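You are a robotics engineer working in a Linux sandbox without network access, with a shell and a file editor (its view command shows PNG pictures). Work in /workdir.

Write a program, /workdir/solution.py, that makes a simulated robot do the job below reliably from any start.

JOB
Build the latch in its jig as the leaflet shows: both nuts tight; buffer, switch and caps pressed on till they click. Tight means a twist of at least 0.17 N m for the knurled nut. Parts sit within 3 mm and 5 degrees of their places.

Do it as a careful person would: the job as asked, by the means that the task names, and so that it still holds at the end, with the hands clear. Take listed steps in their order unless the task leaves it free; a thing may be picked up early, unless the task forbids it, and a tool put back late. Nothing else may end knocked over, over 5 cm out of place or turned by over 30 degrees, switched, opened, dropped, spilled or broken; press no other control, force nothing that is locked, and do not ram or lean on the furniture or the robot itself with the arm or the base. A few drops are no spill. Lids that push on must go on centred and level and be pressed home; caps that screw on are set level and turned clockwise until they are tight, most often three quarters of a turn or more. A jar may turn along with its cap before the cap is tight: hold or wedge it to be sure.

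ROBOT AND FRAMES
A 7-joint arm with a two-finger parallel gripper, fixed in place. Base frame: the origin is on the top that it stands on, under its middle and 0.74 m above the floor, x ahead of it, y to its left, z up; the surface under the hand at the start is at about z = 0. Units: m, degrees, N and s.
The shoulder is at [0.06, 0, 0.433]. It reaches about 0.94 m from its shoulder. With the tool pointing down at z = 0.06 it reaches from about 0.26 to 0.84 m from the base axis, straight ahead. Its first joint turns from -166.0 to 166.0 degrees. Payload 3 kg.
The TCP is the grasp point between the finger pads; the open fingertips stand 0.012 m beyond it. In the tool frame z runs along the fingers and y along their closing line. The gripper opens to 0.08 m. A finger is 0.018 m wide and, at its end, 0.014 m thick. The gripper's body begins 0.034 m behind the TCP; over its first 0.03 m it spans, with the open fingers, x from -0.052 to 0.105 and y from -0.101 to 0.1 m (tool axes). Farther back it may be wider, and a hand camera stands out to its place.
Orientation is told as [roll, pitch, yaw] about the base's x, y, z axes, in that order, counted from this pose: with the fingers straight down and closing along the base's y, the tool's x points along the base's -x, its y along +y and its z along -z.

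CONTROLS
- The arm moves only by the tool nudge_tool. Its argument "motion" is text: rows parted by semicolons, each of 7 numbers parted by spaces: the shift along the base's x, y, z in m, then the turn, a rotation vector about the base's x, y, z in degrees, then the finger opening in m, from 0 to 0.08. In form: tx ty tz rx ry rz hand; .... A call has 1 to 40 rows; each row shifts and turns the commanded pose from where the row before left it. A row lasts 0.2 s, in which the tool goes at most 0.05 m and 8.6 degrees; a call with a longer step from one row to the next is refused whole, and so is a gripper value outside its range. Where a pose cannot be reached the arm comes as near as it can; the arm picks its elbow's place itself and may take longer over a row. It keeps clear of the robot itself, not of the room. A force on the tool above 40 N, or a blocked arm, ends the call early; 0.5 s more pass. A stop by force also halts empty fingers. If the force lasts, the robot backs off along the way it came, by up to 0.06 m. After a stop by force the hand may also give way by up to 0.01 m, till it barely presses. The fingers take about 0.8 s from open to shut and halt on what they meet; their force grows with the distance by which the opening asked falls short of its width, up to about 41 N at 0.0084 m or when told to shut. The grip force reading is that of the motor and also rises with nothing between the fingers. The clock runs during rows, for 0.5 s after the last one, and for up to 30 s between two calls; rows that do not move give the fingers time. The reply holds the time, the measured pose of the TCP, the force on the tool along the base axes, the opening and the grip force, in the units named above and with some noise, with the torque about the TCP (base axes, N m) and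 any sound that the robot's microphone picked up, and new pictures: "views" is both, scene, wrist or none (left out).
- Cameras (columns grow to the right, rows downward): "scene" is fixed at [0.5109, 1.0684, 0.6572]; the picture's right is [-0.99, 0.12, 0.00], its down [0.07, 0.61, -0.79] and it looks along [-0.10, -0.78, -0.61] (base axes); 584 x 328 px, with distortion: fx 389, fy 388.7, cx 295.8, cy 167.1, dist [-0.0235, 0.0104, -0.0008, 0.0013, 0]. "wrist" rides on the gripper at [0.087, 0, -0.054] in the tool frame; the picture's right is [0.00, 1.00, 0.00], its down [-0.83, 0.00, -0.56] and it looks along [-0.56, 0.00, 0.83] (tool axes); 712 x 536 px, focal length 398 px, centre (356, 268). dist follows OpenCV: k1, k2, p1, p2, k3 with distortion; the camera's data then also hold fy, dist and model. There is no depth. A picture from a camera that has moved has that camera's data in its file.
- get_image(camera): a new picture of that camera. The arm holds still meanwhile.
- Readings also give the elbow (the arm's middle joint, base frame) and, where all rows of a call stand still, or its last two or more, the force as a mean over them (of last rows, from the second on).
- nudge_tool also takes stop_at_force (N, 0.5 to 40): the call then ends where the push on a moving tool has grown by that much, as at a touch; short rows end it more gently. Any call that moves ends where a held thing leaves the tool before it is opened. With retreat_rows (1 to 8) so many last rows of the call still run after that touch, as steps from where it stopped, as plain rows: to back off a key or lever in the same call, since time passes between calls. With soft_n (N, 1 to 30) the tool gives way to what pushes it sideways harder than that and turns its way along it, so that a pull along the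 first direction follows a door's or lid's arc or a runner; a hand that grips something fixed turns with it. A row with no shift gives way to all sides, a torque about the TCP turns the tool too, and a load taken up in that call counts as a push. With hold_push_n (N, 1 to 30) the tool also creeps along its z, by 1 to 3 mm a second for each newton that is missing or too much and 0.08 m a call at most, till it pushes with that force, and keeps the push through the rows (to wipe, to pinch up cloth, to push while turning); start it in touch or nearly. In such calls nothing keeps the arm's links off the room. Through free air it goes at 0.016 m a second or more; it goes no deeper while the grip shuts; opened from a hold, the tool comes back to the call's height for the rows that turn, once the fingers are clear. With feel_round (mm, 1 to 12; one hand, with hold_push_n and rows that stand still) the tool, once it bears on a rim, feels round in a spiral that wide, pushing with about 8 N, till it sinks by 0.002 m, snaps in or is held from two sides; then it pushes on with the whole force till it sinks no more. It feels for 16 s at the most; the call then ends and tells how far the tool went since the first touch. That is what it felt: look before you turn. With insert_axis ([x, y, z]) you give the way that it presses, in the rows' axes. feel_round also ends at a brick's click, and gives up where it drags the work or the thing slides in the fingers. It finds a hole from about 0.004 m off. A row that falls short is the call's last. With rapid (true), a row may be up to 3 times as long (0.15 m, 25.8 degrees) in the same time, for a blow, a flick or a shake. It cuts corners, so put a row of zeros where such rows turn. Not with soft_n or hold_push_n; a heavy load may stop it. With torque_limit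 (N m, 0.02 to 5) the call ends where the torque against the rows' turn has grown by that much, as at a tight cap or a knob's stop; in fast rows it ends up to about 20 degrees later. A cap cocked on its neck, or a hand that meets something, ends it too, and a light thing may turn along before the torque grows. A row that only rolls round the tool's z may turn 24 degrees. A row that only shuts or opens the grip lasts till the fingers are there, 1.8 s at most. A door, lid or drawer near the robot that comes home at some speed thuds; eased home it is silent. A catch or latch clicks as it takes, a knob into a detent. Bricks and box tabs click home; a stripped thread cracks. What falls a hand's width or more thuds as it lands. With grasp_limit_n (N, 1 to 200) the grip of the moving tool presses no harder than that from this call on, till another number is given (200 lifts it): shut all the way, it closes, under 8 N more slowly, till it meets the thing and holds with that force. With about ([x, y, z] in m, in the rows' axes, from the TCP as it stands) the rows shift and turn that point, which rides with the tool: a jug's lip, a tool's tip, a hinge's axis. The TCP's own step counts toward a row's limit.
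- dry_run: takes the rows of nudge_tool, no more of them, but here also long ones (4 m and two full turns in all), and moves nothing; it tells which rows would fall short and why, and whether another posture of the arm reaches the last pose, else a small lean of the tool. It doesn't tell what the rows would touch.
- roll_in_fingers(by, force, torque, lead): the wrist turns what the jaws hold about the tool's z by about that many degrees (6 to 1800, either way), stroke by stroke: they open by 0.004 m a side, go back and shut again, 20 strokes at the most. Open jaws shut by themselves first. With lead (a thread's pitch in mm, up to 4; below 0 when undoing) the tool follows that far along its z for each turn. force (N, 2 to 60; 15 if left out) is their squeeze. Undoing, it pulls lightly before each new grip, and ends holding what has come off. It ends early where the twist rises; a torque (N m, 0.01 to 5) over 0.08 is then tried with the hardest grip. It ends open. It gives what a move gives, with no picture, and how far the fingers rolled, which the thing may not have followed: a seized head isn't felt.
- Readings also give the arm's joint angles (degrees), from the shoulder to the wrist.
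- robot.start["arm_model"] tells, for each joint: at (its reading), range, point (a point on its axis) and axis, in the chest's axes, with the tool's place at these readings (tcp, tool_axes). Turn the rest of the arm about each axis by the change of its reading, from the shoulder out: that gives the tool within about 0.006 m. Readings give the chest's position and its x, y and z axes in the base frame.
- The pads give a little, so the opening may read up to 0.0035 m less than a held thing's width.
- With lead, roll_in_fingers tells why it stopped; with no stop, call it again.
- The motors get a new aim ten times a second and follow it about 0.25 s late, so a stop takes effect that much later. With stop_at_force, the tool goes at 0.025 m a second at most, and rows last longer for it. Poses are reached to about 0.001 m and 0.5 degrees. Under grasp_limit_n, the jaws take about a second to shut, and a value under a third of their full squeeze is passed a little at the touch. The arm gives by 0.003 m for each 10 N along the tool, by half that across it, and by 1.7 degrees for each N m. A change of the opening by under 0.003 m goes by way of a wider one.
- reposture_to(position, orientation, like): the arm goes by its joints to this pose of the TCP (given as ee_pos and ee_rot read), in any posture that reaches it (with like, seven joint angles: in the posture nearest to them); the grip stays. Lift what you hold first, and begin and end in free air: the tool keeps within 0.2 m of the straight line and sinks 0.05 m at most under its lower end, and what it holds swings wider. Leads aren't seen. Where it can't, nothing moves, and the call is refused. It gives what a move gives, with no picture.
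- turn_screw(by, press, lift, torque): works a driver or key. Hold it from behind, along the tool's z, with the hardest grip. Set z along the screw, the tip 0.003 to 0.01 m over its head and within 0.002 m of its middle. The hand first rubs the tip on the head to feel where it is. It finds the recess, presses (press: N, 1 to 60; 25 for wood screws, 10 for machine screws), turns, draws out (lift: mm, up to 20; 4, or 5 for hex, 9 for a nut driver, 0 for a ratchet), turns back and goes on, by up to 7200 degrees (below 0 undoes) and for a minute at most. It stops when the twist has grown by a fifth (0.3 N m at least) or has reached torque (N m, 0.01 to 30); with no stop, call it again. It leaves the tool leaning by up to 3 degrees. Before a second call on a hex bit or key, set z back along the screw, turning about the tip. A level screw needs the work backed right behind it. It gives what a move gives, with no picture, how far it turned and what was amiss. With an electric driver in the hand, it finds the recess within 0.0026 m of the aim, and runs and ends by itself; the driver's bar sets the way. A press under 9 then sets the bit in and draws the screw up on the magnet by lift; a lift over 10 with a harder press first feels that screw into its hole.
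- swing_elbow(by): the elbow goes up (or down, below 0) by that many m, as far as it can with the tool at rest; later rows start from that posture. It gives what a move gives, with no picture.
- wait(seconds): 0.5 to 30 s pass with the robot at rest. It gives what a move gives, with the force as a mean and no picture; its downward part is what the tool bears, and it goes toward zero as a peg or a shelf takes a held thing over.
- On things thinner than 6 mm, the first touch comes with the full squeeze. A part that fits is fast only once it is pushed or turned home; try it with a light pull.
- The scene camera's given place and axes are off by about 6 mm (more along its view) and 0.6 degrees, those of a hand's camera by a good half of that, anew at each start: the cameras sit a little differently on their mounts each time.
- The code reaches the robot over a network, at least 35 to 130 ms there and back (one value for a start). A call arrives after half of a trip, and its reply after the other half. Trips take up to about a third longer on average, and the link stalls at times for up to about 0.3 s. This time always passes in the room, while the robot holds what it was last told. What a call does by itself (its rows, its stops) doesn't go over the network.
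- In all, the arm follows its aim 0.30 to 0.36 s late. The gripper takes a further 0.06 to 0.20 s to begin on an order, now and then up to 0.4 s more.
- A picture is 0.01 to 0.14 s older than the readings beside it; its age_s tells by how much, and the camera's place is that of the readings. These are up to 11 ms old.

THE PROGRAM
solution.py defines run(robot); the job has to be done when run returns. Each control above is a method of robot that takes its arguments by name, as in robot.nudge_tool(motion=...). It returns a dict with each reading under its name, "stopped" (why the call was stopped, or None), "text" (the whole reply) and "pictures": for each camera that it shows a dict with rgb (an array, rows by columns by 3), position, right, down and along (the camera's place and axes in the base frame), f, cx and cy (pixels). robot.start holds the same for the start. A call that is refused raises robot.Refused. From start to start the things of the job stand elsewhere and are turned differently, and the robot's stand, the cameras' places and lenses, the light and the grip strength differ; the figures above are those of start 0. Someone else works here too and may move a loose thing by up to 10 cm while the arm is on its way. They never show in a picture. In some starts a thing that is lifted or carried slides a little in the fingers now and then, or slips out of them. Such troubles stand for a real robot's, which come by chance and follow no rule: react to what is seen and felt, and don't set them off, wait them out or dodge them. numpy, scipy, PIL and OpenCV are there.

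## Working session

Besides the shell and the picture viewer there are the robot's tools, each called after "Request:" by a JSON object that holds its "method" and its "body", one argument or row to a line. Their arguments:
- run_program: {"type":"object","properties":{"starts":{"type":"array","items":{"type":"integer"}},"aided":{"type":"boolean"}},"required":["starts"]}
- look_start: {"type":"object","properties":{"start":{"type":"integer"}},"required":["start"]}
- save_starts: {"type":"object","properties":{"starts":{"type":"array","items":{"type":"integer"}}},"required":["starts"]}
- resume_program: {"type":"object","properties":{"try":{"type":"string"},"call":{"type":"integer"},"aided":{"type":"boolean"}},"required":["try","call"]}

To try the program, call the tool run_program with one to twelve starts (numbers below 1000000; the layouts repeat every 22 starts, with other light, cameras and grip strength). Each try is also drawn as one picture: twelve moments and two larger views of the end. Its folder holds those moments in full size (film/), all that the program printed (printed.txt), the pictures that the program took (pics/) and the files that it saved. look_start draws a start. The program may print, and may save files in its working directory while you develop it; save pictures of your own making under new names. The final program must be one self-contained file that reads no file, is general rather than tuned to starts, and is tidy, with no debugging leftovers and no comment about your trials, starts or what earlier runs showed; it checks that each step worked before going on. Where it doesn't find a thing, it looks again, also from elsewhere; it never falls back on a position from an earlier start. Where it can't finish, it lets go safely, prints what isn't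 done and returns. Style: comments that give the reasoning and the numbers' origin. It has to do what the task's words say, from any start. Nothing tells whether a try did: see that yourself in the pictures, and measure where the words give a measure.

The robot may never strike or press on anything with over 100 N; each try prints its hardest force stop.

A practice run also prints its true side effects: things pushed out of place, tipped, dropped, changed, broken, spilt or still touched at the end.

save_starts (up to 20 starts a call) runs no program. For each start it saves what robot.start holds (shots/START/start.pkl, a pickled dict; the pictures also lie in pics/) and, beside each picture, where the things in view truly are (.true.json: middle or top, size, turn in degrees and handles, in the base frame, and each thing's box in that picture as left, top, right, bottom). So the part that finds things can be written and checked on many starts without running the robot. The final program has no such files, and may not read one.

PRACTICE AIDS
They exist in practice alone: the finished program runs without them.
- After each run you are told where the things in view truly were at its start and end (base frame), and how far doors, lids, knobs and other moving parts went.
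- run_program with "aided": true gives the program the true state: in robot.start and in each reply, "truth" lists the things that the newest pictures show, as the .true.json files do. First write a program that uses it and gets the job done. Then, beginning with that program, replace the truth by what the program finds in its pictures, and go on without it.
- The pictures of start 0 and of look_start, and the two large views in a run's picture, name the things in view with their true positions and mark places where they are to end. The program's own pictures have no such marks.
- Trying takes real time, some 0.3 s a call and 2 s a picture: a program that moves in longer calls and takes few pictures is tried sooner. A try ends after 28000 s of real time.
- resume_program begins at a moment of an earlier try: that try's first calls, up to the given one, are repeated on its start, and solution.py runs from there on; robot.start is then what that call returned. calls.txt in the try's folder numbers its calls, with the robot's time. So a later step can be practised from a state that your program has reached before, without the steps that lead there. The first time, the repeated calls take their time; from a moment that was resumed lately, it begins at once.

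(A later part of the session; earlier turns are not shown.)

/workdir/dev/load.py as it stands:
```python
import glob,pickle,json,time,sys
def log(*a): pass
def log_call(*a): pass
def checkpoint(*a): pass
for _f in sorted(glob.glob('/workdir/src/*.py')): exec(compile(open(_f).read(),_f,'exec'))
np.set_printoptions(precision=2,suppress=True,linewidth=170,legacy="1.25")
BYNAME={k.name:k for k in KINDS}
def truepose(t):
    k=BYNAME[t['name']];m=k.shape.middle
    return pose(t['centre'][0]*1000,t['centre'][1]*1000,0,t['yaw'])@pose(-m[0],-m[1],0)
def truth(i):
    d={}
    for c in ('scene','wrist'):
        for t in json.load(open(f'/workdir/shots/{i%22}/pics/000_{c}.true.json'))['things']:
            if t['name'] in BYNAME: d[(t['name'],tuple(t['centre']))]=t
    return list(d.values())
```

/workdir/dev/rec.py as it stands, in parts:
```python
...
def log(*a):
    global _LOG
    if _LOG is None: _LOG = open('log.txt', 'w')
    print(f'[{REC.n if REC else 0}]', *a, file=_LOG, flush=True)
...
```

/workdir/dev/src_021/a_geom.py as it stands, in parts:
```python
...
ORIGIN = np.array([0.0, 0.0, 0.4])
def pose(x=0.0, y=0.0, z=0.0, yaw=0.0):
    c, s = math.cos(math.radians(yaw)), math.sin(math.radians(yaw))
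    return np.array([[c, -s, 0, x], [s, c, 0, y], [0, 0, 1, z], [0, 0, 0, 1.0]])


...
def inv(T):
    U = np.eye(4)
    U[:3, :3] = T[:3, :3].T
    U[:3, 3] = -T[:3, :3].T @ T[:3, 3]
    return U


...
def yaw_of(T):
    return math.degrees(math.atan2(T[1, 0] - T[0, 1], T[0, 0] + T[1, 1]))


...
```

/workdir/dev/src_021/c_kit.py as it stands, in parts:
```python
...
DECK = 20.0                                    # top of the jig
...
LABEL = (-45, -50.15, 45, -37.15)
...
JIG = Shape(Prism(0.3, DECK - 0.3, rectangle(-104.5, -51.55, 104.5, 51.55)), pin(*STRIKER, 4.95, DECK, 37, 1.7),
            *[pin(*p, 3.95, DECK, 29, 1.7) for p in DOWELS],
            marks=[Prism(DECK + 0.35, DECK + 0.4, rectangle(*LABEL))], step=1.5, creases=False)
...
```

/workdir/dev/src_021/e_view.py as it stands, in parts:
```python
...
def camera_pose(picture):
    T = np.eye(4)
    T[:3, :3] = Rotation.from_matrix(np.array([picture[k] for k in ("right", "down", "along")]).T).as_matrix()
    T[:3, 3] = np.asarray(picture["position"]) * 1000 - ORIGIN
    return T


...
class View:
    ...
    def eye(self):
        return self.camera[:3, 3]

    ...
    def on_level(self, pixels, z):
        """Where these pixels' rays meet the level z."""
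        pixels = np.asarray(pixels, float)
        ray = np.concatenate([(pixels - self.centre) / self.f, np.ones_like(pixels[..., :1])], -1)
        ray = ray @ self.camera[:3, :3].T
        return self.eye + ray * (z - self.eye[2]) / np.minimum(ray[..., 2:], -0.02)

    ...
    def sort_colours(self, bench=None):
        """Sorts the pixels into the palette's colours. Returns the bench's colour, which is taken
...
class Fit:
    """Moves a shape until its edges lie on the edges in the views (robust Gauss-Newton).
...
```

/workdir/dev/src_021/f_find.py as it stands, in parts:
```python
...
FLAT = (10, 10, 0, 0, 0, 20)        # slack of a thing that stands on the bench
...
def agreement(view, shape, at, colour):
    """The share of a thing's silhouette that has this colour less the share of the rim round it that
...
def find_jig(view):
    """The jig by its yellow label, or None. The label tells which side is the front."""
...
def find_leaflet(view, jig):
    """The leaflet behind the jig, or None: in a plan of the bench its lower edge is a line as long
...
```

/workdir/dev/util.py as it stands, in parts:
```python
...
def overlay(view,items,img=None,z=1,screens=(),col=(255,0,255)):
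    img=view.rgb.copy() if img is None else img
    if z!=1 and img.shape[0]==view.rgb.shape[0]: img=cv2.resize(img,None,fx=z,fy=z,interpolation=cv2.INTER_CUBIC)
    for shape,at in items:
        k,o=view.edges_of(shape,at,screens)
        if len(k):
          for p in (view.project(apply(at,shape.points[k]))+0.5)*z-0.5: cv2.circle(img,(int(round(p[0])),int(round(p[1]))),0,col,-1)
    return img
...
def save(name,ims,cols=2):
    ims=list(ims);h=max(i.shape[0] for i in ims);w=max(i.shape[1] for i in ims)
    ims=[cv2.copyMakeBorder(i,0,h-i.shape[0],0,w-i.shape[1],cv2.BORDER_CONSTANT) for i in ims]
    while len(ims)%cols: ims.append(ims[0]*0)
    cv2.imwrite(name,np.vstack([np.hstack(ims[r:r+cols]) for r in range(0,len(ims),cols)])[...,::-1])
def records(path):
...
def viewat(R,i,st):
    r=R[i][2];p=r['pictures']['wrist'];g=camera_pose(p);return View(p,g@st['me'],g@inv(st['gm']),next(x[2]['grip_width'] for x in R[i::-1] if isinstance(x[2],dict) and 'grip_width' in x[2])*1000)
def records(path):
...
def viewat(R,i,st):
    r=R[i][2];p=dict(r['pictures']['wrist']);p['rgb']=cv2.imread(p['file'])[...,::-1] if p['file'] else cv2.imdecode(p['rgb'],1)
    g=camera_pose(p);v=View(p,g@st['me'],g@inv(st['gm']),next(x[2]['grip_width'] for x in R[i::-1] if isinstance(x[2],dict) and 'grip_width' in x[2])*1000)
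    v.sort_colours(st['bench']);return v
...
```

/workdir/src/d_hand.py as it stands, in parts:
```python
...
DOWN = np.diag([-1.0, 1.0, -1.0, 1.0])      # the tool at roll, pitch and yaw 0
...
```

Request:
{"method": "run_program", "body": {
  "starts": [44,45,46,48,50,53,54,55]
}}

```text
start 44: the program ran to its end; ended at 1048 s after 541 calls; force stops 0; side effects: none; picture: runs/029_start44/film.png
truly, at the start (base frame, m): back plate middle [0.457, 0.548, 0.019], turned -99.0 degrees; forked claw middle [0.63, 0.275, 0.005], turned 109.0 degrees; pawl middle [0.363, 0.32, 0.014], turned 72.0 degrees; flanged bush middle [0.711, 0.427, 0.01], turned 153.0 degrees; coil spring middle [0.399, 0.403, 0.004], turned 165.0 degrees; spacer sleeve middle [0.346, 0.387, 0.01], turned 52.0 degrees; flanged bush middle [0.495, 0.191, 0.01], turned -69.0 degrees; coil spring middle [0.255, 0.319, 0.004], turned 179.0 degrees; spacer sleeve middle [0.654, 0.428, 0.01], turned 69.0 degrees; cover plate middle [0.259, 0.149, 0.01], turned -121.0 degrees; release lever middle [0.263, -0.15, 0.011], turned 120.0 degrees; rubber buffer middle [0.607, 0.53, 0.008], turned 52.0 degrees; sensor switch middle [0.405, 0.137, 0.008], turned -166.0 degrees; knurled nut middle [0.442, 0.086, 0.008], turned -173.0 degrees; push cap middle [0.559, 0.445, 0.007], turned -55.0 degrees; knurled nut middle [0.388, 0.001, 0.008], turned -128.0 degrees
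truly, at the end (base frame, m): back plate middle [0.481, 0.297, 0.039], turned -135.0 degrees; forked claw middle [0.489, 0.312, 0.029], turned -135.0 degrees; pawl middle [0.464, 0.278, 0.039], turned -136.0 degrees; spacer sleeve middle [0.429, 0.264, 0.033], turned 32.0 degrees; cover plate middle [0.481, 0.297, 0.053], turned -135.0 degrees; release lever middle [0.465, 0.262, 0.056], turned -135.0 degrees; sensor switch middle [0.509, 0.348, 0.031], turned -135.0 degrees; knurled nut middle [0.531, 0.333, 0.053], turned -175.0 degrees; push cap middle [0.464, 0.272, 0.057], turned -180.0 degrees; knurled nut middle [0.429, 0.264, 0.053], turned -139.0 degrees; push cap middle [0.502, 0.315, 0.054], turned 148.0 degrees; leaflet middle [0.69, 0.06, 0.133], turned -123.0 degrees

start 45: the program ran to its end; ended at 1175 s after 565 calls; force stops 0; side effects: none; picture: runs/029_start45/film.png
truly, at the start (base frame, m): back plate middle [0.343, 0.656, 0.019], turned 90.0 degrees; forked claw middle [0.216, 0.25, 0.005], turned -84.0 degrees; pawl middle [0.122, 0.453, 0.014], turned 93.0 degrees; flanged bush middle [0.171, 0.501, 0.01], turned 94.0 degrees; coil spring middle [0.393, 0.473, 0.004], turned 39.0 degrees; spacer sleeve middle [0.483, 0.635, 0.01], turned 112.0 degrees; flanged bush middle [0.219, 0.612, 0.01], turned 119.0 degrees; coil spring middle [0.35, 0.374, 0.004], turned 110.0 degrees; spacer sleeve middle [0.405, 0.543, 0.01], turned -65.0 degrees; cover plate middle [0.374, 0.221, 0.01], turned -122.0 degrees; release lever middle [0.189, 0.127, 0.011], turned 93.0 degrees; rubber buffer middle [0.366, 0.539, 0.008], turned -142.0 degrees; sensor switch middle [0.409, 0.709, 0.008], turned 132.0 degrees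; knurled nut middle [0.389, 0.1, 0.008], turned -155.0 degrees; push cap middle [0.155, 0.249, 0.007], turned -59.0 degrees; knurled nut middle [0.429, 0.026, 0.008], turned -141.0 degrees
truly, at the end (base frame, m): back plate middle [0.28, 0.4, 0.039], turned -90.0 degrees; forked claw middle [0.275, 0.416, 0.029], turned -90.0 degrees; pawl middle [0.282, 0.374, 0.039], turned -90.0 degrees; spacer sleeve middle [0.289, 0.461, 0.033], turned 139.0 degrees; cover plate middle [0.28, 0.4, 0.053], turned -90.0 degrees; release lever middle [0.294, 0.364, 0.056], turned -89.0 degrees; sensor switch middle [0.263, 0.456, 0.031], turned 89.0 degrees; knurled nut middle [0.267, 0.34, 0.053], turned -154.0 degrees; push cap middle [0.282, 0.428, 0.054], turned -129.0 degrees; knurled nut middle [0.289, 0.461, 0.053], turned -108.0 degrees; push cap middle [0.286, 0.37, 0.057], turned 140.0 degrees; leaflet middle [0.587, 0.38, 0.133], turned -83.0 degrees

start 46: the program ran to its end; ended at 20 s after 12 calls; force stops 0; side effects: none; picture: runs/029_start46/film.png
truly, at the start (base frame, m): back plate middle [0.793, 0.396, 0.019], turned 132.0 degrees; forked claw middle [0.15, 0.23, 0.005], turned 23.0 degrees; pawl middle [0.179, -0.083, 0.014], turned -67.0 degrees; flanged bush middle [0.486, 0.4, 0.01], turned -152.0 degrees; coil spring middle [0.27, 0.162, 0.004], turned -96.0 degrees; spacer sleeve middle [0.394, 0.118, 0.01], turned 129.0 degrees; flanged bush middle [0.703, 0.336, 0.01], turned -148.0 degrees; coil spring middle [0.344, 0.126, 0.004], turned -130.0 degrees; spacer sleeve middle [0.46, 0.338, 0.01], turned 97.0 degrees; cover plate middle [0.406, 0.007, 0.01], turned 61.0 degrees; release lever middle [0.379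, -0.152, 0.011], turned 14.0 degrees; rubber buffer middle [0.341, 0.322, 0.008], turned -168.0 degrees; sensor switch middle [0.533, 0.492, 0.008], turned -115.0 degrees; knurled nut middle [0.368, 0.268, 0.008], turned -3.0 degrees; push cap middle [0.643, 0.238, 0.007], turned 138.0 degrees; knurled nut middle [0.284, 0.276, 0.008], turned -80.0 degrees
truly, at the end (base frame, m): back plate middle [0.793, 0.396, 0.019], turned 132.0 degrees; forked claw middle [0.15, 0.23, 0.005], turned 23.0 degrees; pawl middle [0.179, -0.083, 0.014], turned -67.0 degrees; flanged bush middle [0.486, 0.4, 0.01], turned -152.0 degrees; coil spring middle [0.27, 0.162, 0.004], turned -96.0 degrees; spacer sleeve middle [0.394, 0.118, 0.01], turned 129.0 degrees; flanged bush middle [0.703, 0.336, 0.01], turned -148.0 degrees; coil spring middle [0.344, 0.126, 0.004], turned -130.0 degrees; spacer sleeve middle [0.46, 0.338, 0.01], turned 97.0 degrees; cover plate middle [0.406, 0.007, 0.01], turned 61.0 degrees; release lever middle [0.379, -0.152, 0.011], turned 14.0 degrees; rubber buffer middle [0.341, 0.322, 0.008], turned -168.0 degrees; sensor switch middle [0.533, 0.492, 0.008], turned -115.0 degrees; knurled nut middle [0.368, 0.268, 0.008], turned -3.0 degrees; push cap middle [0.643, 0.238, 0.007], turned 138.0 degrees; knurled nut middle [0.284, 0.276, 0.008], turned -80.0 degrees
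gave up the leaflet and the jig were not found from above

start 48: the program ran to its end; ended at 997 s after 505 calls; force stops 0; side effects: none; picture: runs/029_start48/film.png
truly, at the start (base frame, m): back plate middle [0.339, 0.311, 0.019], turned -109.0 degrees; forked claw middle [0.674, 0.246, 0.005], turned 54.0 degrees; pawl middle [0.56, 0.362, 0.014], turned -42.0 degrees; flanged bush middle [0.435, 0.112, 0.01], turned -58.0 degrees; coil spring middle [0.588, 0.183, 0.004], turned 154.0 degrees; spacer sleeve middle [0.257, 0.099, 0.01], turned 162.0 degrees; flanged bush middle [0.474, 0.379, 0.01], turned 44.0 degrees; coil spring middle [0.562, 0.072, 0.004], turned -127.0 degrees; spacer sleeve middle [0.271, 0.482, 0.01], turned -103.0 degrees; cover plate middle [0.714, 0.348, 0.01], turned 164.0 degrees; release lever middle [0.817, 0.228, 0.011], turned -141.0 degrees; rubber buffer middle [0.293, 0.146, 0.008], turned 101.0 degrees; sensor switch middle [0.448, 0.445, 0.008], turned 15.0 degrees; knurled nut middle [0.484, 0.164, 0.008], turned -37.0 degrees; push cap middle [0.567, 0.448, 0.007], turned 109.0 degrees; knurled nut middle [0.74, 0.084, 0.008], turned -92.0 degrees
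truly, at the end (base frame, m): back plate middle [0.5, 0.28, 0.039], turned 0.0 degrees; forked claw middle [0.484, 0.275, 0.029], turned 0.0 degrees; pawl middle [0.525, 0.282, 0.039], turned -2.0 degrees; cover plate middle [0.5, 0.28, 0.053], turned 0.0 degrees; release lever middle [0.536, 0.294, 0.056], turned 0.0 degrees; sensor switch middle [0.444, 0.263, 0.031], turned 0.0 degrees; knurled nut middle [0.56, 0.267, 0.053], turned -53.0 degrees; push cap middle [0.472, 0.282, 0.054], turned 69.0 degrees; knurled nut middle [0.439, 0.289, 0.053], turned -89.0 degrees; push cap middle [0.53, 0.286, 0.057], turned 154.0 degrees; leaflet middle [0.523, 0.594, 0.133], turned -7.0 degrees

start 50: the program ran to its end; ended at 393 s after 105 calls; force stops 0; side effects: none; picture: runs/029_start50/film.png
truly, at the start (base frame, m): back plate middle [0.694, 0.25, 0.019], turned 18.0 degrees; forked claw middle [0.299, 0.073, 0.005], turned 11.0 degrees; pawl middle [0.305, 0.241, 0.014], turned 24.0 degrees; flanged bush middle [0.525, 0.387, 0.01], turned 88.0 degrees; coil spring middle [0.297, -0.25, 0.004], turned 8.0 degrees; spacer sleeve middle [0.403, 0.141, 0.01], turned -166.0 degrees; flanged bush middle [0.55, 0.323, 0.01], turned -36.0 degrees; coil spring middle [0.437, -0.257, 0.004], turned 7.0 degrees; spacer sleeve middle [0.553, 0.212, 0.01], turned -143.0 degrees; cover plate middle [0.345, -0.107, 0.01], turned 41.0 degrees; release lever middle [0.279, -0.322, 0.011], turned -32.0 degrees; rubber buffer middle [0.531, 0.009, 0.008], turned -163.0 degrees; sensor switch middle [0.348, 0.111, 0.008], turned -88.0 degrees; knurled nut middle [0.44, -0.175, 0.008], turned -99.0 degrees; push cap middle [0.478, 0.289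, 0.007], turned -98.0 degrees; knurled nut middle [0.166, -0.225, 0.008], turned -179.0 degrees
truly, at the end (base frame, m): back plate middle [0.481, 0.085, 0.039], turned -135.0 degrees; forked claw middle [0.299, 0.073, 0.005], turned 11.0 degrees; pawl middle [0.305, 0.241, 0.014], turned 24.0 degrees; flanged bush middle [0.525, 0.387, 0.01], turned 88.0 degrees; coil spring middle [0.297, -0.25, 0.004], turned 8.0 degrees; spacer sleeve middle [0.403, 0.141, 0.01], turned -166.0 degrees; flanged bush middle [0.55, 0.323, 0.01], turned -36.0 degrees; coil spring middle [0.437, -0.257, 0.004], turned 7.0 degrees; spacer sleeve middle [0.553, 0.212, 0.01], turned -143.0 degrees; cover plate middle [0.345, -0.107, 0.01], turned 41.0 degrees; release lever middle [0.279, -0.322, 0.011], turned -32.0 degrees; rubber buffer middle [0.482, 0.08, 0.03], turned -107.0 degrees; sensor switch middle [0.508, 0.137, 0.031], turned -135.0 degrees; knurled nut middle [0.44, -0.175, 0.008], turned -99.0 degrees; push cap middle [0.478, 0.289, 0.007], turned -98.0 degrees; knurled nut middle [0.166, -0.225, 0.008], turned -179.0 degrees
gave up the rubber buffer cannot be reached

start 53: the program ran to its end; ended at 1043 s after 518 calls; force stops 0; side effects: none; picture: runs/029_start53/film.png
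truly, at the start (base frame, m): back plate middle [0.743, 0.23, 0.019], turned 112.0 degrees; forked claw middle [0.365, 0.067, 0.005], turned 82.0 degrees; pawl middle [0.252, 0.053, 0.014], turned 123.0 degrees; flanged bush middle [0.467, 0.262, 0.01], turned 15.0 degrees; coil spring middle [0.461, -0.187, 0.004], turned 132.0 degrees; spacer sleeve middle [0.486, 0.215, 0.01], turned 174.0 degrees; flanged bush middle [0.543, 0.355, 0.01], turned -168.0 degrees; coil spring middle [0.28, 0.244, 0.004], turned -171.0 degrees; spacer sleeve middle [0.835, 0.297, 0.01], turned -98.0 degrees; cover plate middle [0.447, -0.032, 0.01], turned 125.0 degrees; release lever middle [0.273, -0.132, 0.011], turned -6.0 degrees; rubber buffer middle [0.637, 0.05, 0.008], turned -163.0 degrees; sensor switch middle [0.81, 0.379, 0.008], turned -63.0 degrees; knurled nut middle [0.411, 0.241, 0.008], turned 115.0 degrees; push cap middle [0.599, 0.002, 0.007], turned 129.0 degrees; knurled nut middle [0.233, -0.204, 0.008], turned -6.0 degrees
truly, at the end (base frame, m): back plate middle [0.552, 0.156, 0.039], turned -135.0 degrees; forked claw middle [0.559, 0.17, 0.029], turned -135.0 degrees; pawl middle [0.534, 0.136, 0.039], turned -137.0 degrees; cover plate middle [0.551, 0.155, 0.053], turned -136.0 degrees; release lever middle [0.536, 0.12, 0.056], turned -135.0 degrees; sensor switch middle [0.58, 0.207, 0.031], turned -135.0 degrees; knurled nut middle [0.5, 0.123, 0.053], turned 64.0 degrees; push cap middle [0.573, 0.174, 0.054], turned 153.0 degrees; knurled nut middle [0.601, 0.192, 0.053], turned 35.0 degrees; push cap middle [0.535, 0.13, 0.057], turned 69.0 degrees; leaflet middle [0.762, -0.041, 0.133], turned -138.0 degrees

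start 54: the program ran to its end; ended at 1090 s after 532 calls; force stops 0; side effects: none; picture: runs/029_start54/film.png
truly, at the start (base frame, m): back plate middle [0.745, 0.217, 0.019], turned 70.0 degrees; forked claw middle [0.586, 0.02, 0.005], turned -145.0 degrees; pawl middle [0.376, 0.172, 0.014], turned 31.0 degrees; flanged bush middle [0.443, 0.243, 0.01], turned -110.0 degrees; coil spring middle [0.251, -0.164, 0.004], turned -178.0 degrees; spacer sleeve middle [0.48, 0.197, 0.01], turned -150.0 degrees; flanged bush middle [0.418, 0.316, 0.01], turned -90.0 degrees; coil spring middle [0.516, 0.008, 0.004], turned 163.0 degrees; spacer sleeve middle [0.502, 0.253, 0.01], turned -104.0 degrees; cover plate middle [0.33, -0.221, 0.01], turned -122.0 degrees; release lever middle [0.278, 0.035, 0.011], turned 149.0 degrees; rubber buffer middle [0.431, 0.077, 0.008], turned -58.0 degrees; sensor switch middle [0.685, 0.37, 0.008], turned 32.0 degrees; knurled nut middle [0.274, 0.181, 0.008], turned -93.0 degrees; push cap middle [0.378, 0.098, 0.007], turned -57.0 degrees; knurled nut middle [0.285, -0.056, 0.008], turned -160.0 degrees
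truly, at the end (base frame, m): back plate middle [0.552, 0.155, 0.039], turned -135.0 degrees; forked claw middle [0.559, 0.171, 0.029], turned -136.0 degrees; pawl middle [0.535, 0.137, 0.039], turned -136.0 degrees; cover plate middle [0.552, 0.155, 0.053], turned -136.0 degrees; release lever middle [0.535, 0.12, 0.056], turned -136.0 degrees; sensor switch middle [0.579, 0.207, 0.031], turned 46.0 degrees; knurled nut middle [0.601, 0.192, 0.053], turned -143.0 degrees; push cap middle [0.573, 0.174, 0.054], turned -83.0 degrees; knurled nut middle [0.5, 0.122, 0.053], turned -171.0 degrees; push cap middle [0.535, 0.13, 0.057], turned 26.0 degrees; leaflet middle [0.747, -0.074, 0.133], turned -140.0 degrees

start 55: the program ran to its end; ended at 1147 s after 551 calls; force stops 0; side effects: none; picture: runs/029_start55/film.png
truly, at the start (base frame, m): back plate middle [0.384, 0.69, 0.019], turned -48.0 degrees; forked claw middle [0.201, 0.253, 0.005], turned 175.0 degrees; pawl middle [0.185, 0.153, 0.014], turned -9.0 degrees; flanged bush middle [0.194, 0.583, 0.01], turned -139.0 degrees; coil spring middle [0.278, 0.053, 0.004], turned 3.0 degrees; spacer sleeve middle [0.18, 0.461, 0.01], turned -1.0 degrees; flanged bush middle [0.088, 0.502, 0.01], turned -108.0 degrees; coil spring middle [0.086, 0.421, 0.004], turned 128.0 degrees; spacer sleeve middle [0.275, 0.598, 0.01], turned -132.0 degrees; cover plate middle [0.363, 0.172, 0.01], turned -88.0 degrees; release lever middle [0.336, -0.07, 0.011], turned 57.0 degrees; rubber buffer middle [0.174, 0.366, 0.008], turned -151.0 degrees; sensor switch middle [0.352, 0.556, 0.008], turned 175.0 degrees; knurled nut middle [0.387, 0.431, 0.008], turned 15.0 degrees; push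 cap middle [0.454, 0.402, 0.007], turned -69.0 degrees; knurled nut middle [0.411, -0.005, 0.008], turned -60.0 degrees
truly, at the end (base frame, m): back plate middle [0.28, 0.4, 0.039], turned -90.0 degrees; forked claw middle [0.274, 0.416, 0.029], turned -90.0 degrees; pawl middle [0.281, 0.375, 0.039], turned -91.0 degrees; spacer sleeve middle [0.288, 0.461, 0.033], turned -105.0 degrees; cover plate middle [0.279, 0.4, 0.053], turned -89.0 degrees; release lever middle [0.294, 0.364, 0.056], turned -90.0 degrees; sensor switch middle [0.262, 0.456, 0.031], turned -88.0 degrees; knurled nut middle [0.267, 0.34, 0.053], turned -10.0 degrees; push cap middle [0.286, 0.37, 0.057], turned -69.0 degrees; knurled nut middle [0.288, 0.461, 0.053], turned -24.0 degrees; push cap middle [0.282, 0.428, 0.054], turned -63.0 degrees; leaflet middle [0.585, 0.374, 0.133], turned -90.0 degrees
```

```bash
cd /workdir && cat runs/029_start46/log.txt | cut -c1-200; cat runs/029_start46/calls.txt | cut -c1-160; ls runs/029_start46; echo; tail -n +20 runs/029_start50/log.txt | cut -c1-220 | head -70
```

```text
[12] GAVE UP survey the leaflet and the jig were not found from above
1 0.9 s nudge_tool
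2 1.2 s dry_run
3 3.7 s nudge_tool
4 4.4 s dry_run
5 6.1 s nudge_tool
6 6.8 s dry_run
7 8.8 s nudge_tool
8 10.3 s nudge_tool
9 11.1 s dry_run
10 13.4 s nudge_tool
11 14.2 s dry_run
12 19.5 s nudge_tool
calls.txt
film
film.png
im0000s.jpg
im0000w.jpg
im0003w.jpg
im0005w.jpg
im0007w.jpg
im0008w.jpg
im0010w.jpg
im0012w.jpg
log.txt
pics
printed.txt
rec.pkl
solution.py

[48]   seen sensor switch [-0.08 -0.04  0.  ] [ 0.   -0.    0.24] 0.92
[50] approach sensor switch True True [308.89  20.97  15.   -18.76  -0.    -0.  ] 24 32.0 [12.6, 38.2, 13.0, 159.0, 25.9, -18.2, -4.4]
[50]   seen sensor switch [0.2  0.16 0.  ] [ 0.   -0.   -0.18] 0.92
[52] shut 23.5 24 32.7 [0.2, 0.1, 0.0] middle [ 0.44 -0.03  5.45] moved [ 0.29  0.35 -0.  ] [-0.   -0.    1.39] 0.8
[55]   grip 23.4 [ 0.   -0.25  0.  ] moved [-0.01  0.04 -0.15] [-0.09  0.19  0.41] 0.98
[55]   plate [-0.09 -0.3 ] 0.48 0.82 481
[55] over [468.6   16.93  37.7  -62.01  -0.1   -0.15] early 0.0 room 2.3 [38.0, 33.8, -14.2, 136.5, 39.4, 13.0, 32.4]
[57] seat err [0.62 0.11 7.5 ] [-0.09 -0.26  0.27] [0.1, 0.3, 0.1] height 7.5
[57] checkpoint seat sensor switch
[58]   grip 23.4 [0. 0. 0.] moved [ 0.1  -0.01 -0.08] [-0.03  0.28 -0.04] 0.85
[59]    heard: snap
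[59]    stopped: stopped in row 3: it sank and bears again, or is held from two sides; the commanded pose is now the measured one
[59] felt err (tool axes) [-0.72  0.02 -0.2 ] height 0.3
[63] placed sensor switch [0.25 0.39] -179.88 like 0.78 122.3
[63] checkpoint sensor switch
[65] approach rubber buffer False True [470.25   1.23  18.5  -61.23  -0.    -0.  ] 14 22.0 [26.4, 34.9, -17.8, 135.2, 43.5, 15.2, 29.0]
[65]   seen rubber buffer [ 0.28 -0.28  0.  ] [-0.  0. -0.] 0.98
[67] approach rubber buffer True True [470.53   1.2   18.5  -61.2   -0.    -0.  ] 14 22.0 [20.2, 42.4, -11.2, 131.0, 47.7, 10.6, 24.3]
[67]   seen rubber buffer [-0.11 -0.13 -0.  ] [-0. -0.  0.] 0.98
[69] shut 13.3 14 33.0 [-0.2, 0.8, 0.6] middle [-2.91 -0.01  9.44] moved [ 0.44 -0.56  0.  ] [ 0. -0. -0.] 0.97
[72]   grip 13.3 [0. 0. 0.] moved [-0.   -0.01  0.02] [-0.1  -0.19  0.  ] 0.93
[72]   plate [-0.07  0.01] 0.26 0.84 577
[72] over [440.82  10.14  40.19 -54.87   0.43   0.33] early 0.0 room -0.2 [31.4, 31.8, -13.4, 140.8, 43.2, 10.8, 21.9]
[73]    stopped: stopped in row 13: the held thing left the tool; the commanded pose is now the measured one
[73] TROUBLE a part slipped out of the fingers [492.   77.9  56.5] 0.2
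[73] checkpoint trouble
[82]   stray rubber buffer (array([495.46,  75.77,  34.  ]), 5, 0.21)
[82]   stray rubber buffer (array([481.49,  80.23,  30.85]), 90, 0.84)
[82] examined rubber buffer [492.  78.  57.] 3 (array([481.48,  80.23,  30.88]), 90, 0.84, False)
[82] TROUBLE the rubber buffer cannot be reached [488.9  77.2 135.7] 79.69999999999999
[82] checkpoint trouble
[85] TROUBLE the rubber buffer cannot be reached [488.9  77.2 135.8] 79.69999999999999
[85] checkpoint trouble
[88] TROUBLE the rubber buffer cannot be reached [488.9  77.2 135.8] 79.69999999999999
[88] checkpoint trouble
[91] TROUBLE the rubber buffer cannot be reached [488.9  77.2 135.8] 79.69999999999999
[91] checkpoint trouble
[94] TROUBLE the rubber buffer cannot be reached [488.9  77.2 135.8] 79.69999999999999
[94] checkpoint trouble
[97] TROUBLE the rubber buffer cannot be reached [488.9  77.2 135.8] 79.69999999999999
[97] checkpoint trouble
[100] TROUBLE the rubber buffer cannot be reached [488.9  77.2 135.8] 79.69999999999999
[100] checkpoint trouble
[100] GAVE UP the rubber buffer cannot be reached
```

View /workdir/runs/029_start46/film.png

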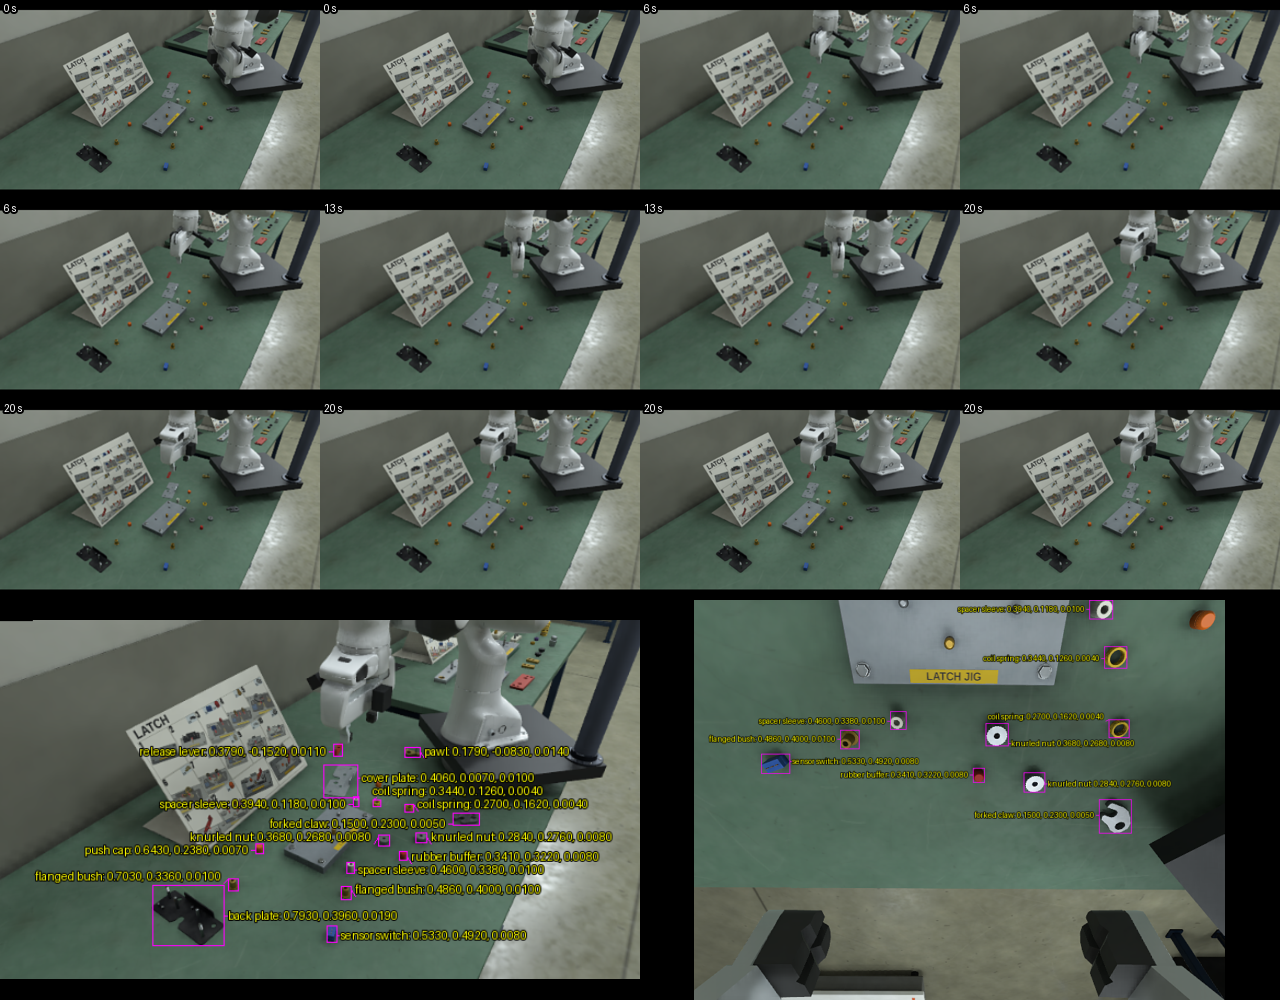

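```bash
cd /workdir && export OMP_NUM_THREADS=1 && cat > /tmp/u5.py <<'E'
exec(open('/workdir/dev/util.py').read())
R=records('029_start46');ims=[];bench=None
st=dict(me=np.eye(4),bench=None)
r=R[0][2];T=np.eye(4);T[:3,:3]=Rotation.from_euler('xyz',r['ee_rot'],degrees=True).as_matrix();tool=pose(*np.array(r['ee_pos'])*1000-ORIGIN)@T@DOWN
st['gm']=inv(tool)@camera_pose(r['pictures']['wrist'])
for i in (3,5,10):
    v=viewat(R,i,st);b=v.sort_colours();j=find_jig(v);print(i,b,j is not None and j[:3,3],j is not None and find_leaflet(v,j))
    paper=(v.light>0.15)&~v.colours['bench']
    m=np.zeros_like(v.rgb);m[v.colours['bench']]=(0,120,0);m[paper]=255
    ims+= [v.rgb,m]
save('pics/r1.png',[cv2.resize(i,None,fx=.7,fy=.7) for i in ims])
E
python3 /tmp/u5.py
```

```text
3 [-0.24 -0.14  4.53] False False
5 [-0.24 -0.15  4.51] False False
10 [-0.25 -0.15  4.61] False False
```

View /workdir/pics/r1.png

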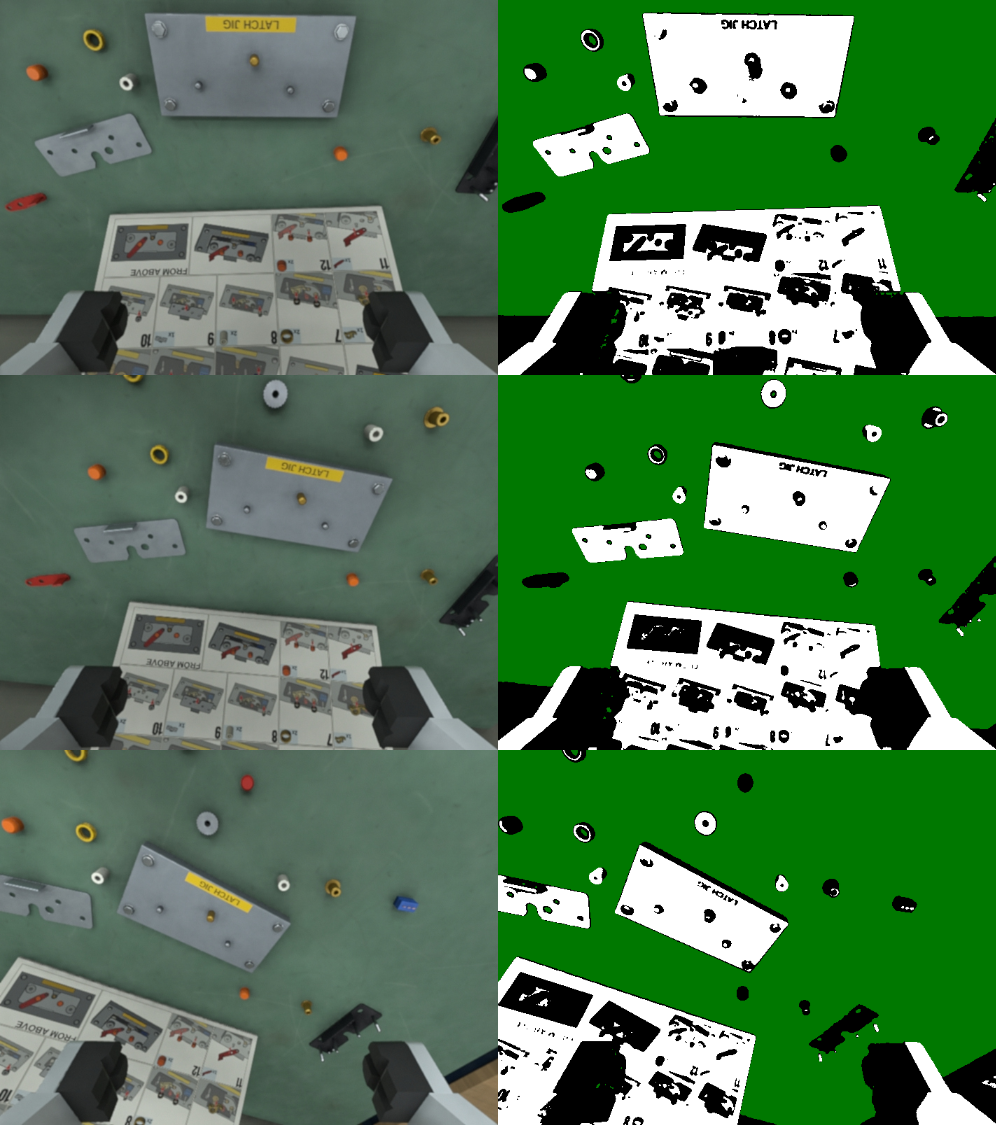

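```bash
cd /workdir && export OMP_NUM_THREADS=1 && cat >> /tmp/u5.py <<'E'
COL=dict(bench=(0,100,0),grey=(150,150,150),brass=(230,210,0),orange=(255,120,0),red=(220,0,0),blue=(0,0,255))
ims=[]
for i in (3,10):
    v=viewat(R,i,st);b=v.sort_colours();m=np.zeros_like(v.rgb)
    for k,c in COL.items(): m[v.colours[k]]=c
    ims.append(m)
    logs=np.log(v.smooth+4);tint=np.dstack([logs[...,0]-logs[...,1],logs[...,2]-logs[...,1]])-b[:2]
    if i==3: print('label',tint[27,310],v.rgb[27,310],'jig',tint[100,280],'cap',tint[103,52],'lever',tint[287,35],'spring',tint[45,128])
    _, labels = cv2.connectedComponents(v.colours["brass"].astype(np.uint8))
    for j in np.flatnonzero(np.bincount(labels.ravel())[1:] > 20) + 1:
        points = v.on_level(np.argwhere(labels == j)[:, ::-1], DECK)[:, :2]
        sp, axes = np.linalg.eigh(np.cov(points.T));print(i,len(points),np.sqrt(12*np.abs(sp)))
save('pics/r2.png',ims)
E
python3 /tmp/u5.py
```

```text
3 [-0.24 -0.14  4.53] False False
5 [-0.24 -0.15  4.51] False False
10 [-0.25 -0.15  4.61] False False
label [ 0.38 -1.11] [191 165  44] jig [0.17 0.19] cap [ 0.83 -0.48] lever [1.33 0.01] spring [ 0.37 -0.76]
3 2820 [13.69 93.35]
3 769 [19.56 22.57]
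3 164 [8.81 9.86]
3 104 [19.46 29.89]
3 562 [16.31 29.58]
3 75 [20.34 28.33]
3 51 [ 4.58 16.52]
3 292 [ 9.89 49.76]
3 250 [ 9.6  45.74]
3 212 [10.3  52.71]
3 206 [ 9.53 55.84]
3 85 [ 7.37 34.58]
3 93 [ 7.69 36.79]
3 85 [ 8.02 31.75]
3 107 [14.43 33.64]
3 142 [23.14 58.08]
3 27 [ 9.1  16.59]
3 299 [20.56 81.79]
3 263 [29.24 51.56]
3 269 [21.09 76.49]
3 134 [14.68 64.15]
3 63 [15.12 33.06]
10 420 [ 9.5  22.35]
10 107 [20.14 31.21]
10 657 [19.62 23.45]
10 1475 [14.43 93.4 ]
10 492 [17.26 24.55]
10 118 [ 8.25 15.03]
10 331 [12.34 48.73]
10 59 [20.89 34.16]
10 247 [15.45 35.3 ]
10 229 [11.81 47.45]
10 32 [ 5.59 15.09]
10 110 [10.11 34.75]
10 2904 [ 80.23 214.68]
10 144 [11.17 56.88]
10 27 [ 7.7  15.84]
10 123 [11.79 52.83]
10 128 [27.98 38.3 ]
10 32 [15.6  17.84]
10 78 [24.04 25.55]
10 83 [10.37 63.83]
```

View /workdir/pics/r2.png

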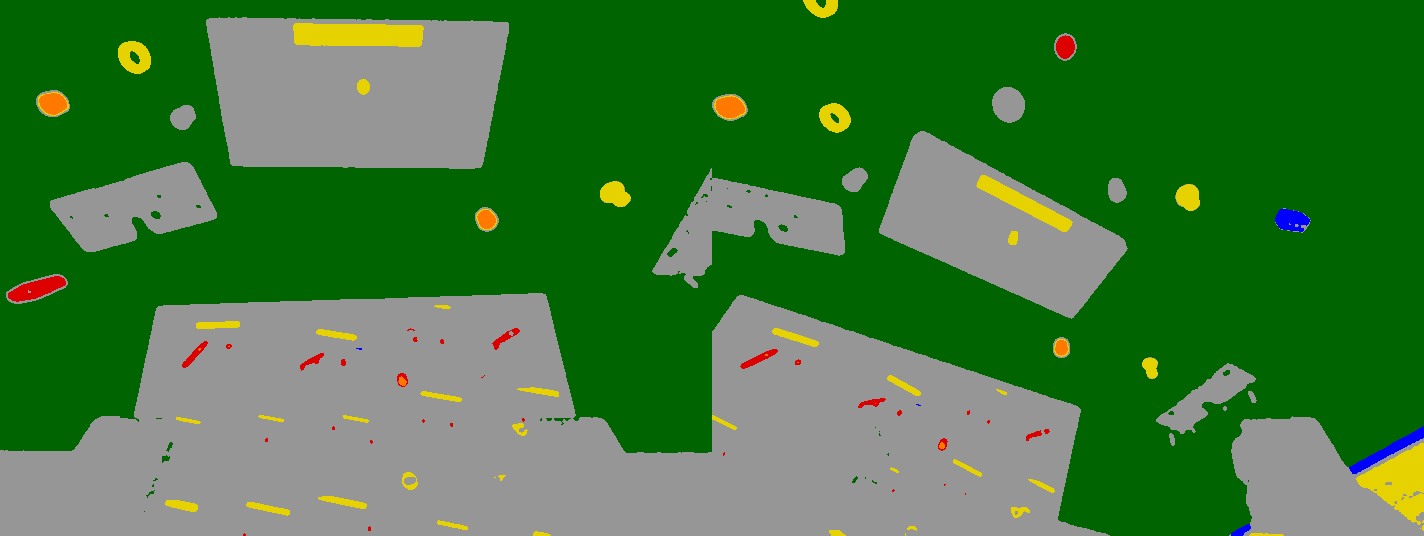

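```bash
cd /workdir && export OMP_NUM_THREADS=1 && cat > /tmp/u6.py <<'E'
exec(open('/tmp/u5.py').read().split('for i in (3,5,10)')[0])
for i in (3,10):
    v=viewat(R,i,st);b=v.sort_colours();print(v.camera[:3,3])
    _, labels = cv2.connectedComponents(v.colours["brass"].astype(np.uint8))
    for j in np.flatnonzero(np.bincount(labels.ravel())[1:] > 1000) + 1:
        points = v.on_level(np.argwhere(labels == j)[:, ::-1], DECK)[:, :2];middle=points.mean(0)
        sp, axes = np.linalg.eigh(np.cov(points.T));w,l=np.sqrt(12*np.abs(sp))
        if not 60<l<120: continue
        for way in (axes[:, 1], -axes[:, 1]):
            at = pose(*middle, 0, math.degrees(math.atan2(way[1], way[0]))) @ pose(0, -(LABEL[1] + LABEL[3]) / 2)
            scale = v.scale(at[:3, 3])
            f = Fit([v], JIG, at, FLAT, reaches=[max(2, round(r * scale)) for r in (10, 8, 5, 3, 2, 1)])
            print(middle,np.linalg.norm(middle),at[:3,3],yaw_of(at),f.at[:3,3],yaw_of(f.at),f.support,agreement(v, JIG, f.at, v.colours["grey"] | v.colours["brass"]))
            ims.append(overlay(v,[(JIG,f.at)]))
save('pics/r3.png',ims)
E
python3 /tmp/u6.py
```

```text
[430.  271.4 353.5]
[447.32 257.01] 515.8947721001956 [478.   225.97   0.  ] -135.33916045019527 [479.43 227.24   0.  ] -135.31205632230683 0.49028400597907323 (0.30418026, 1.0)
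[447.32 257.01] 515.8947721001956 [416.63 288.06   0.  ] 44.66083954980473 [414.56 288.     0.  ] 44.72141862672353 0.33440514469453375 (-0.28810024, 0.20955893748256516)
[307.9 330.2 354.7]
[449.96 251.19] 515.3231243406418 [480.68 220.18   0.  ] -135.26467354286183 [481.96 217.1    0.  ] -135.31111980376878 0.32585949177877427 (0.40006745, 1.0)
[449.96 251.19] 515.3231243406418 [419.24 282.2    0.  ] 44.73532645713817 [418.96 283.52   0.  ] 43.715342828778915 0.20179372197309417 (-0.12666069, 1.0)
```

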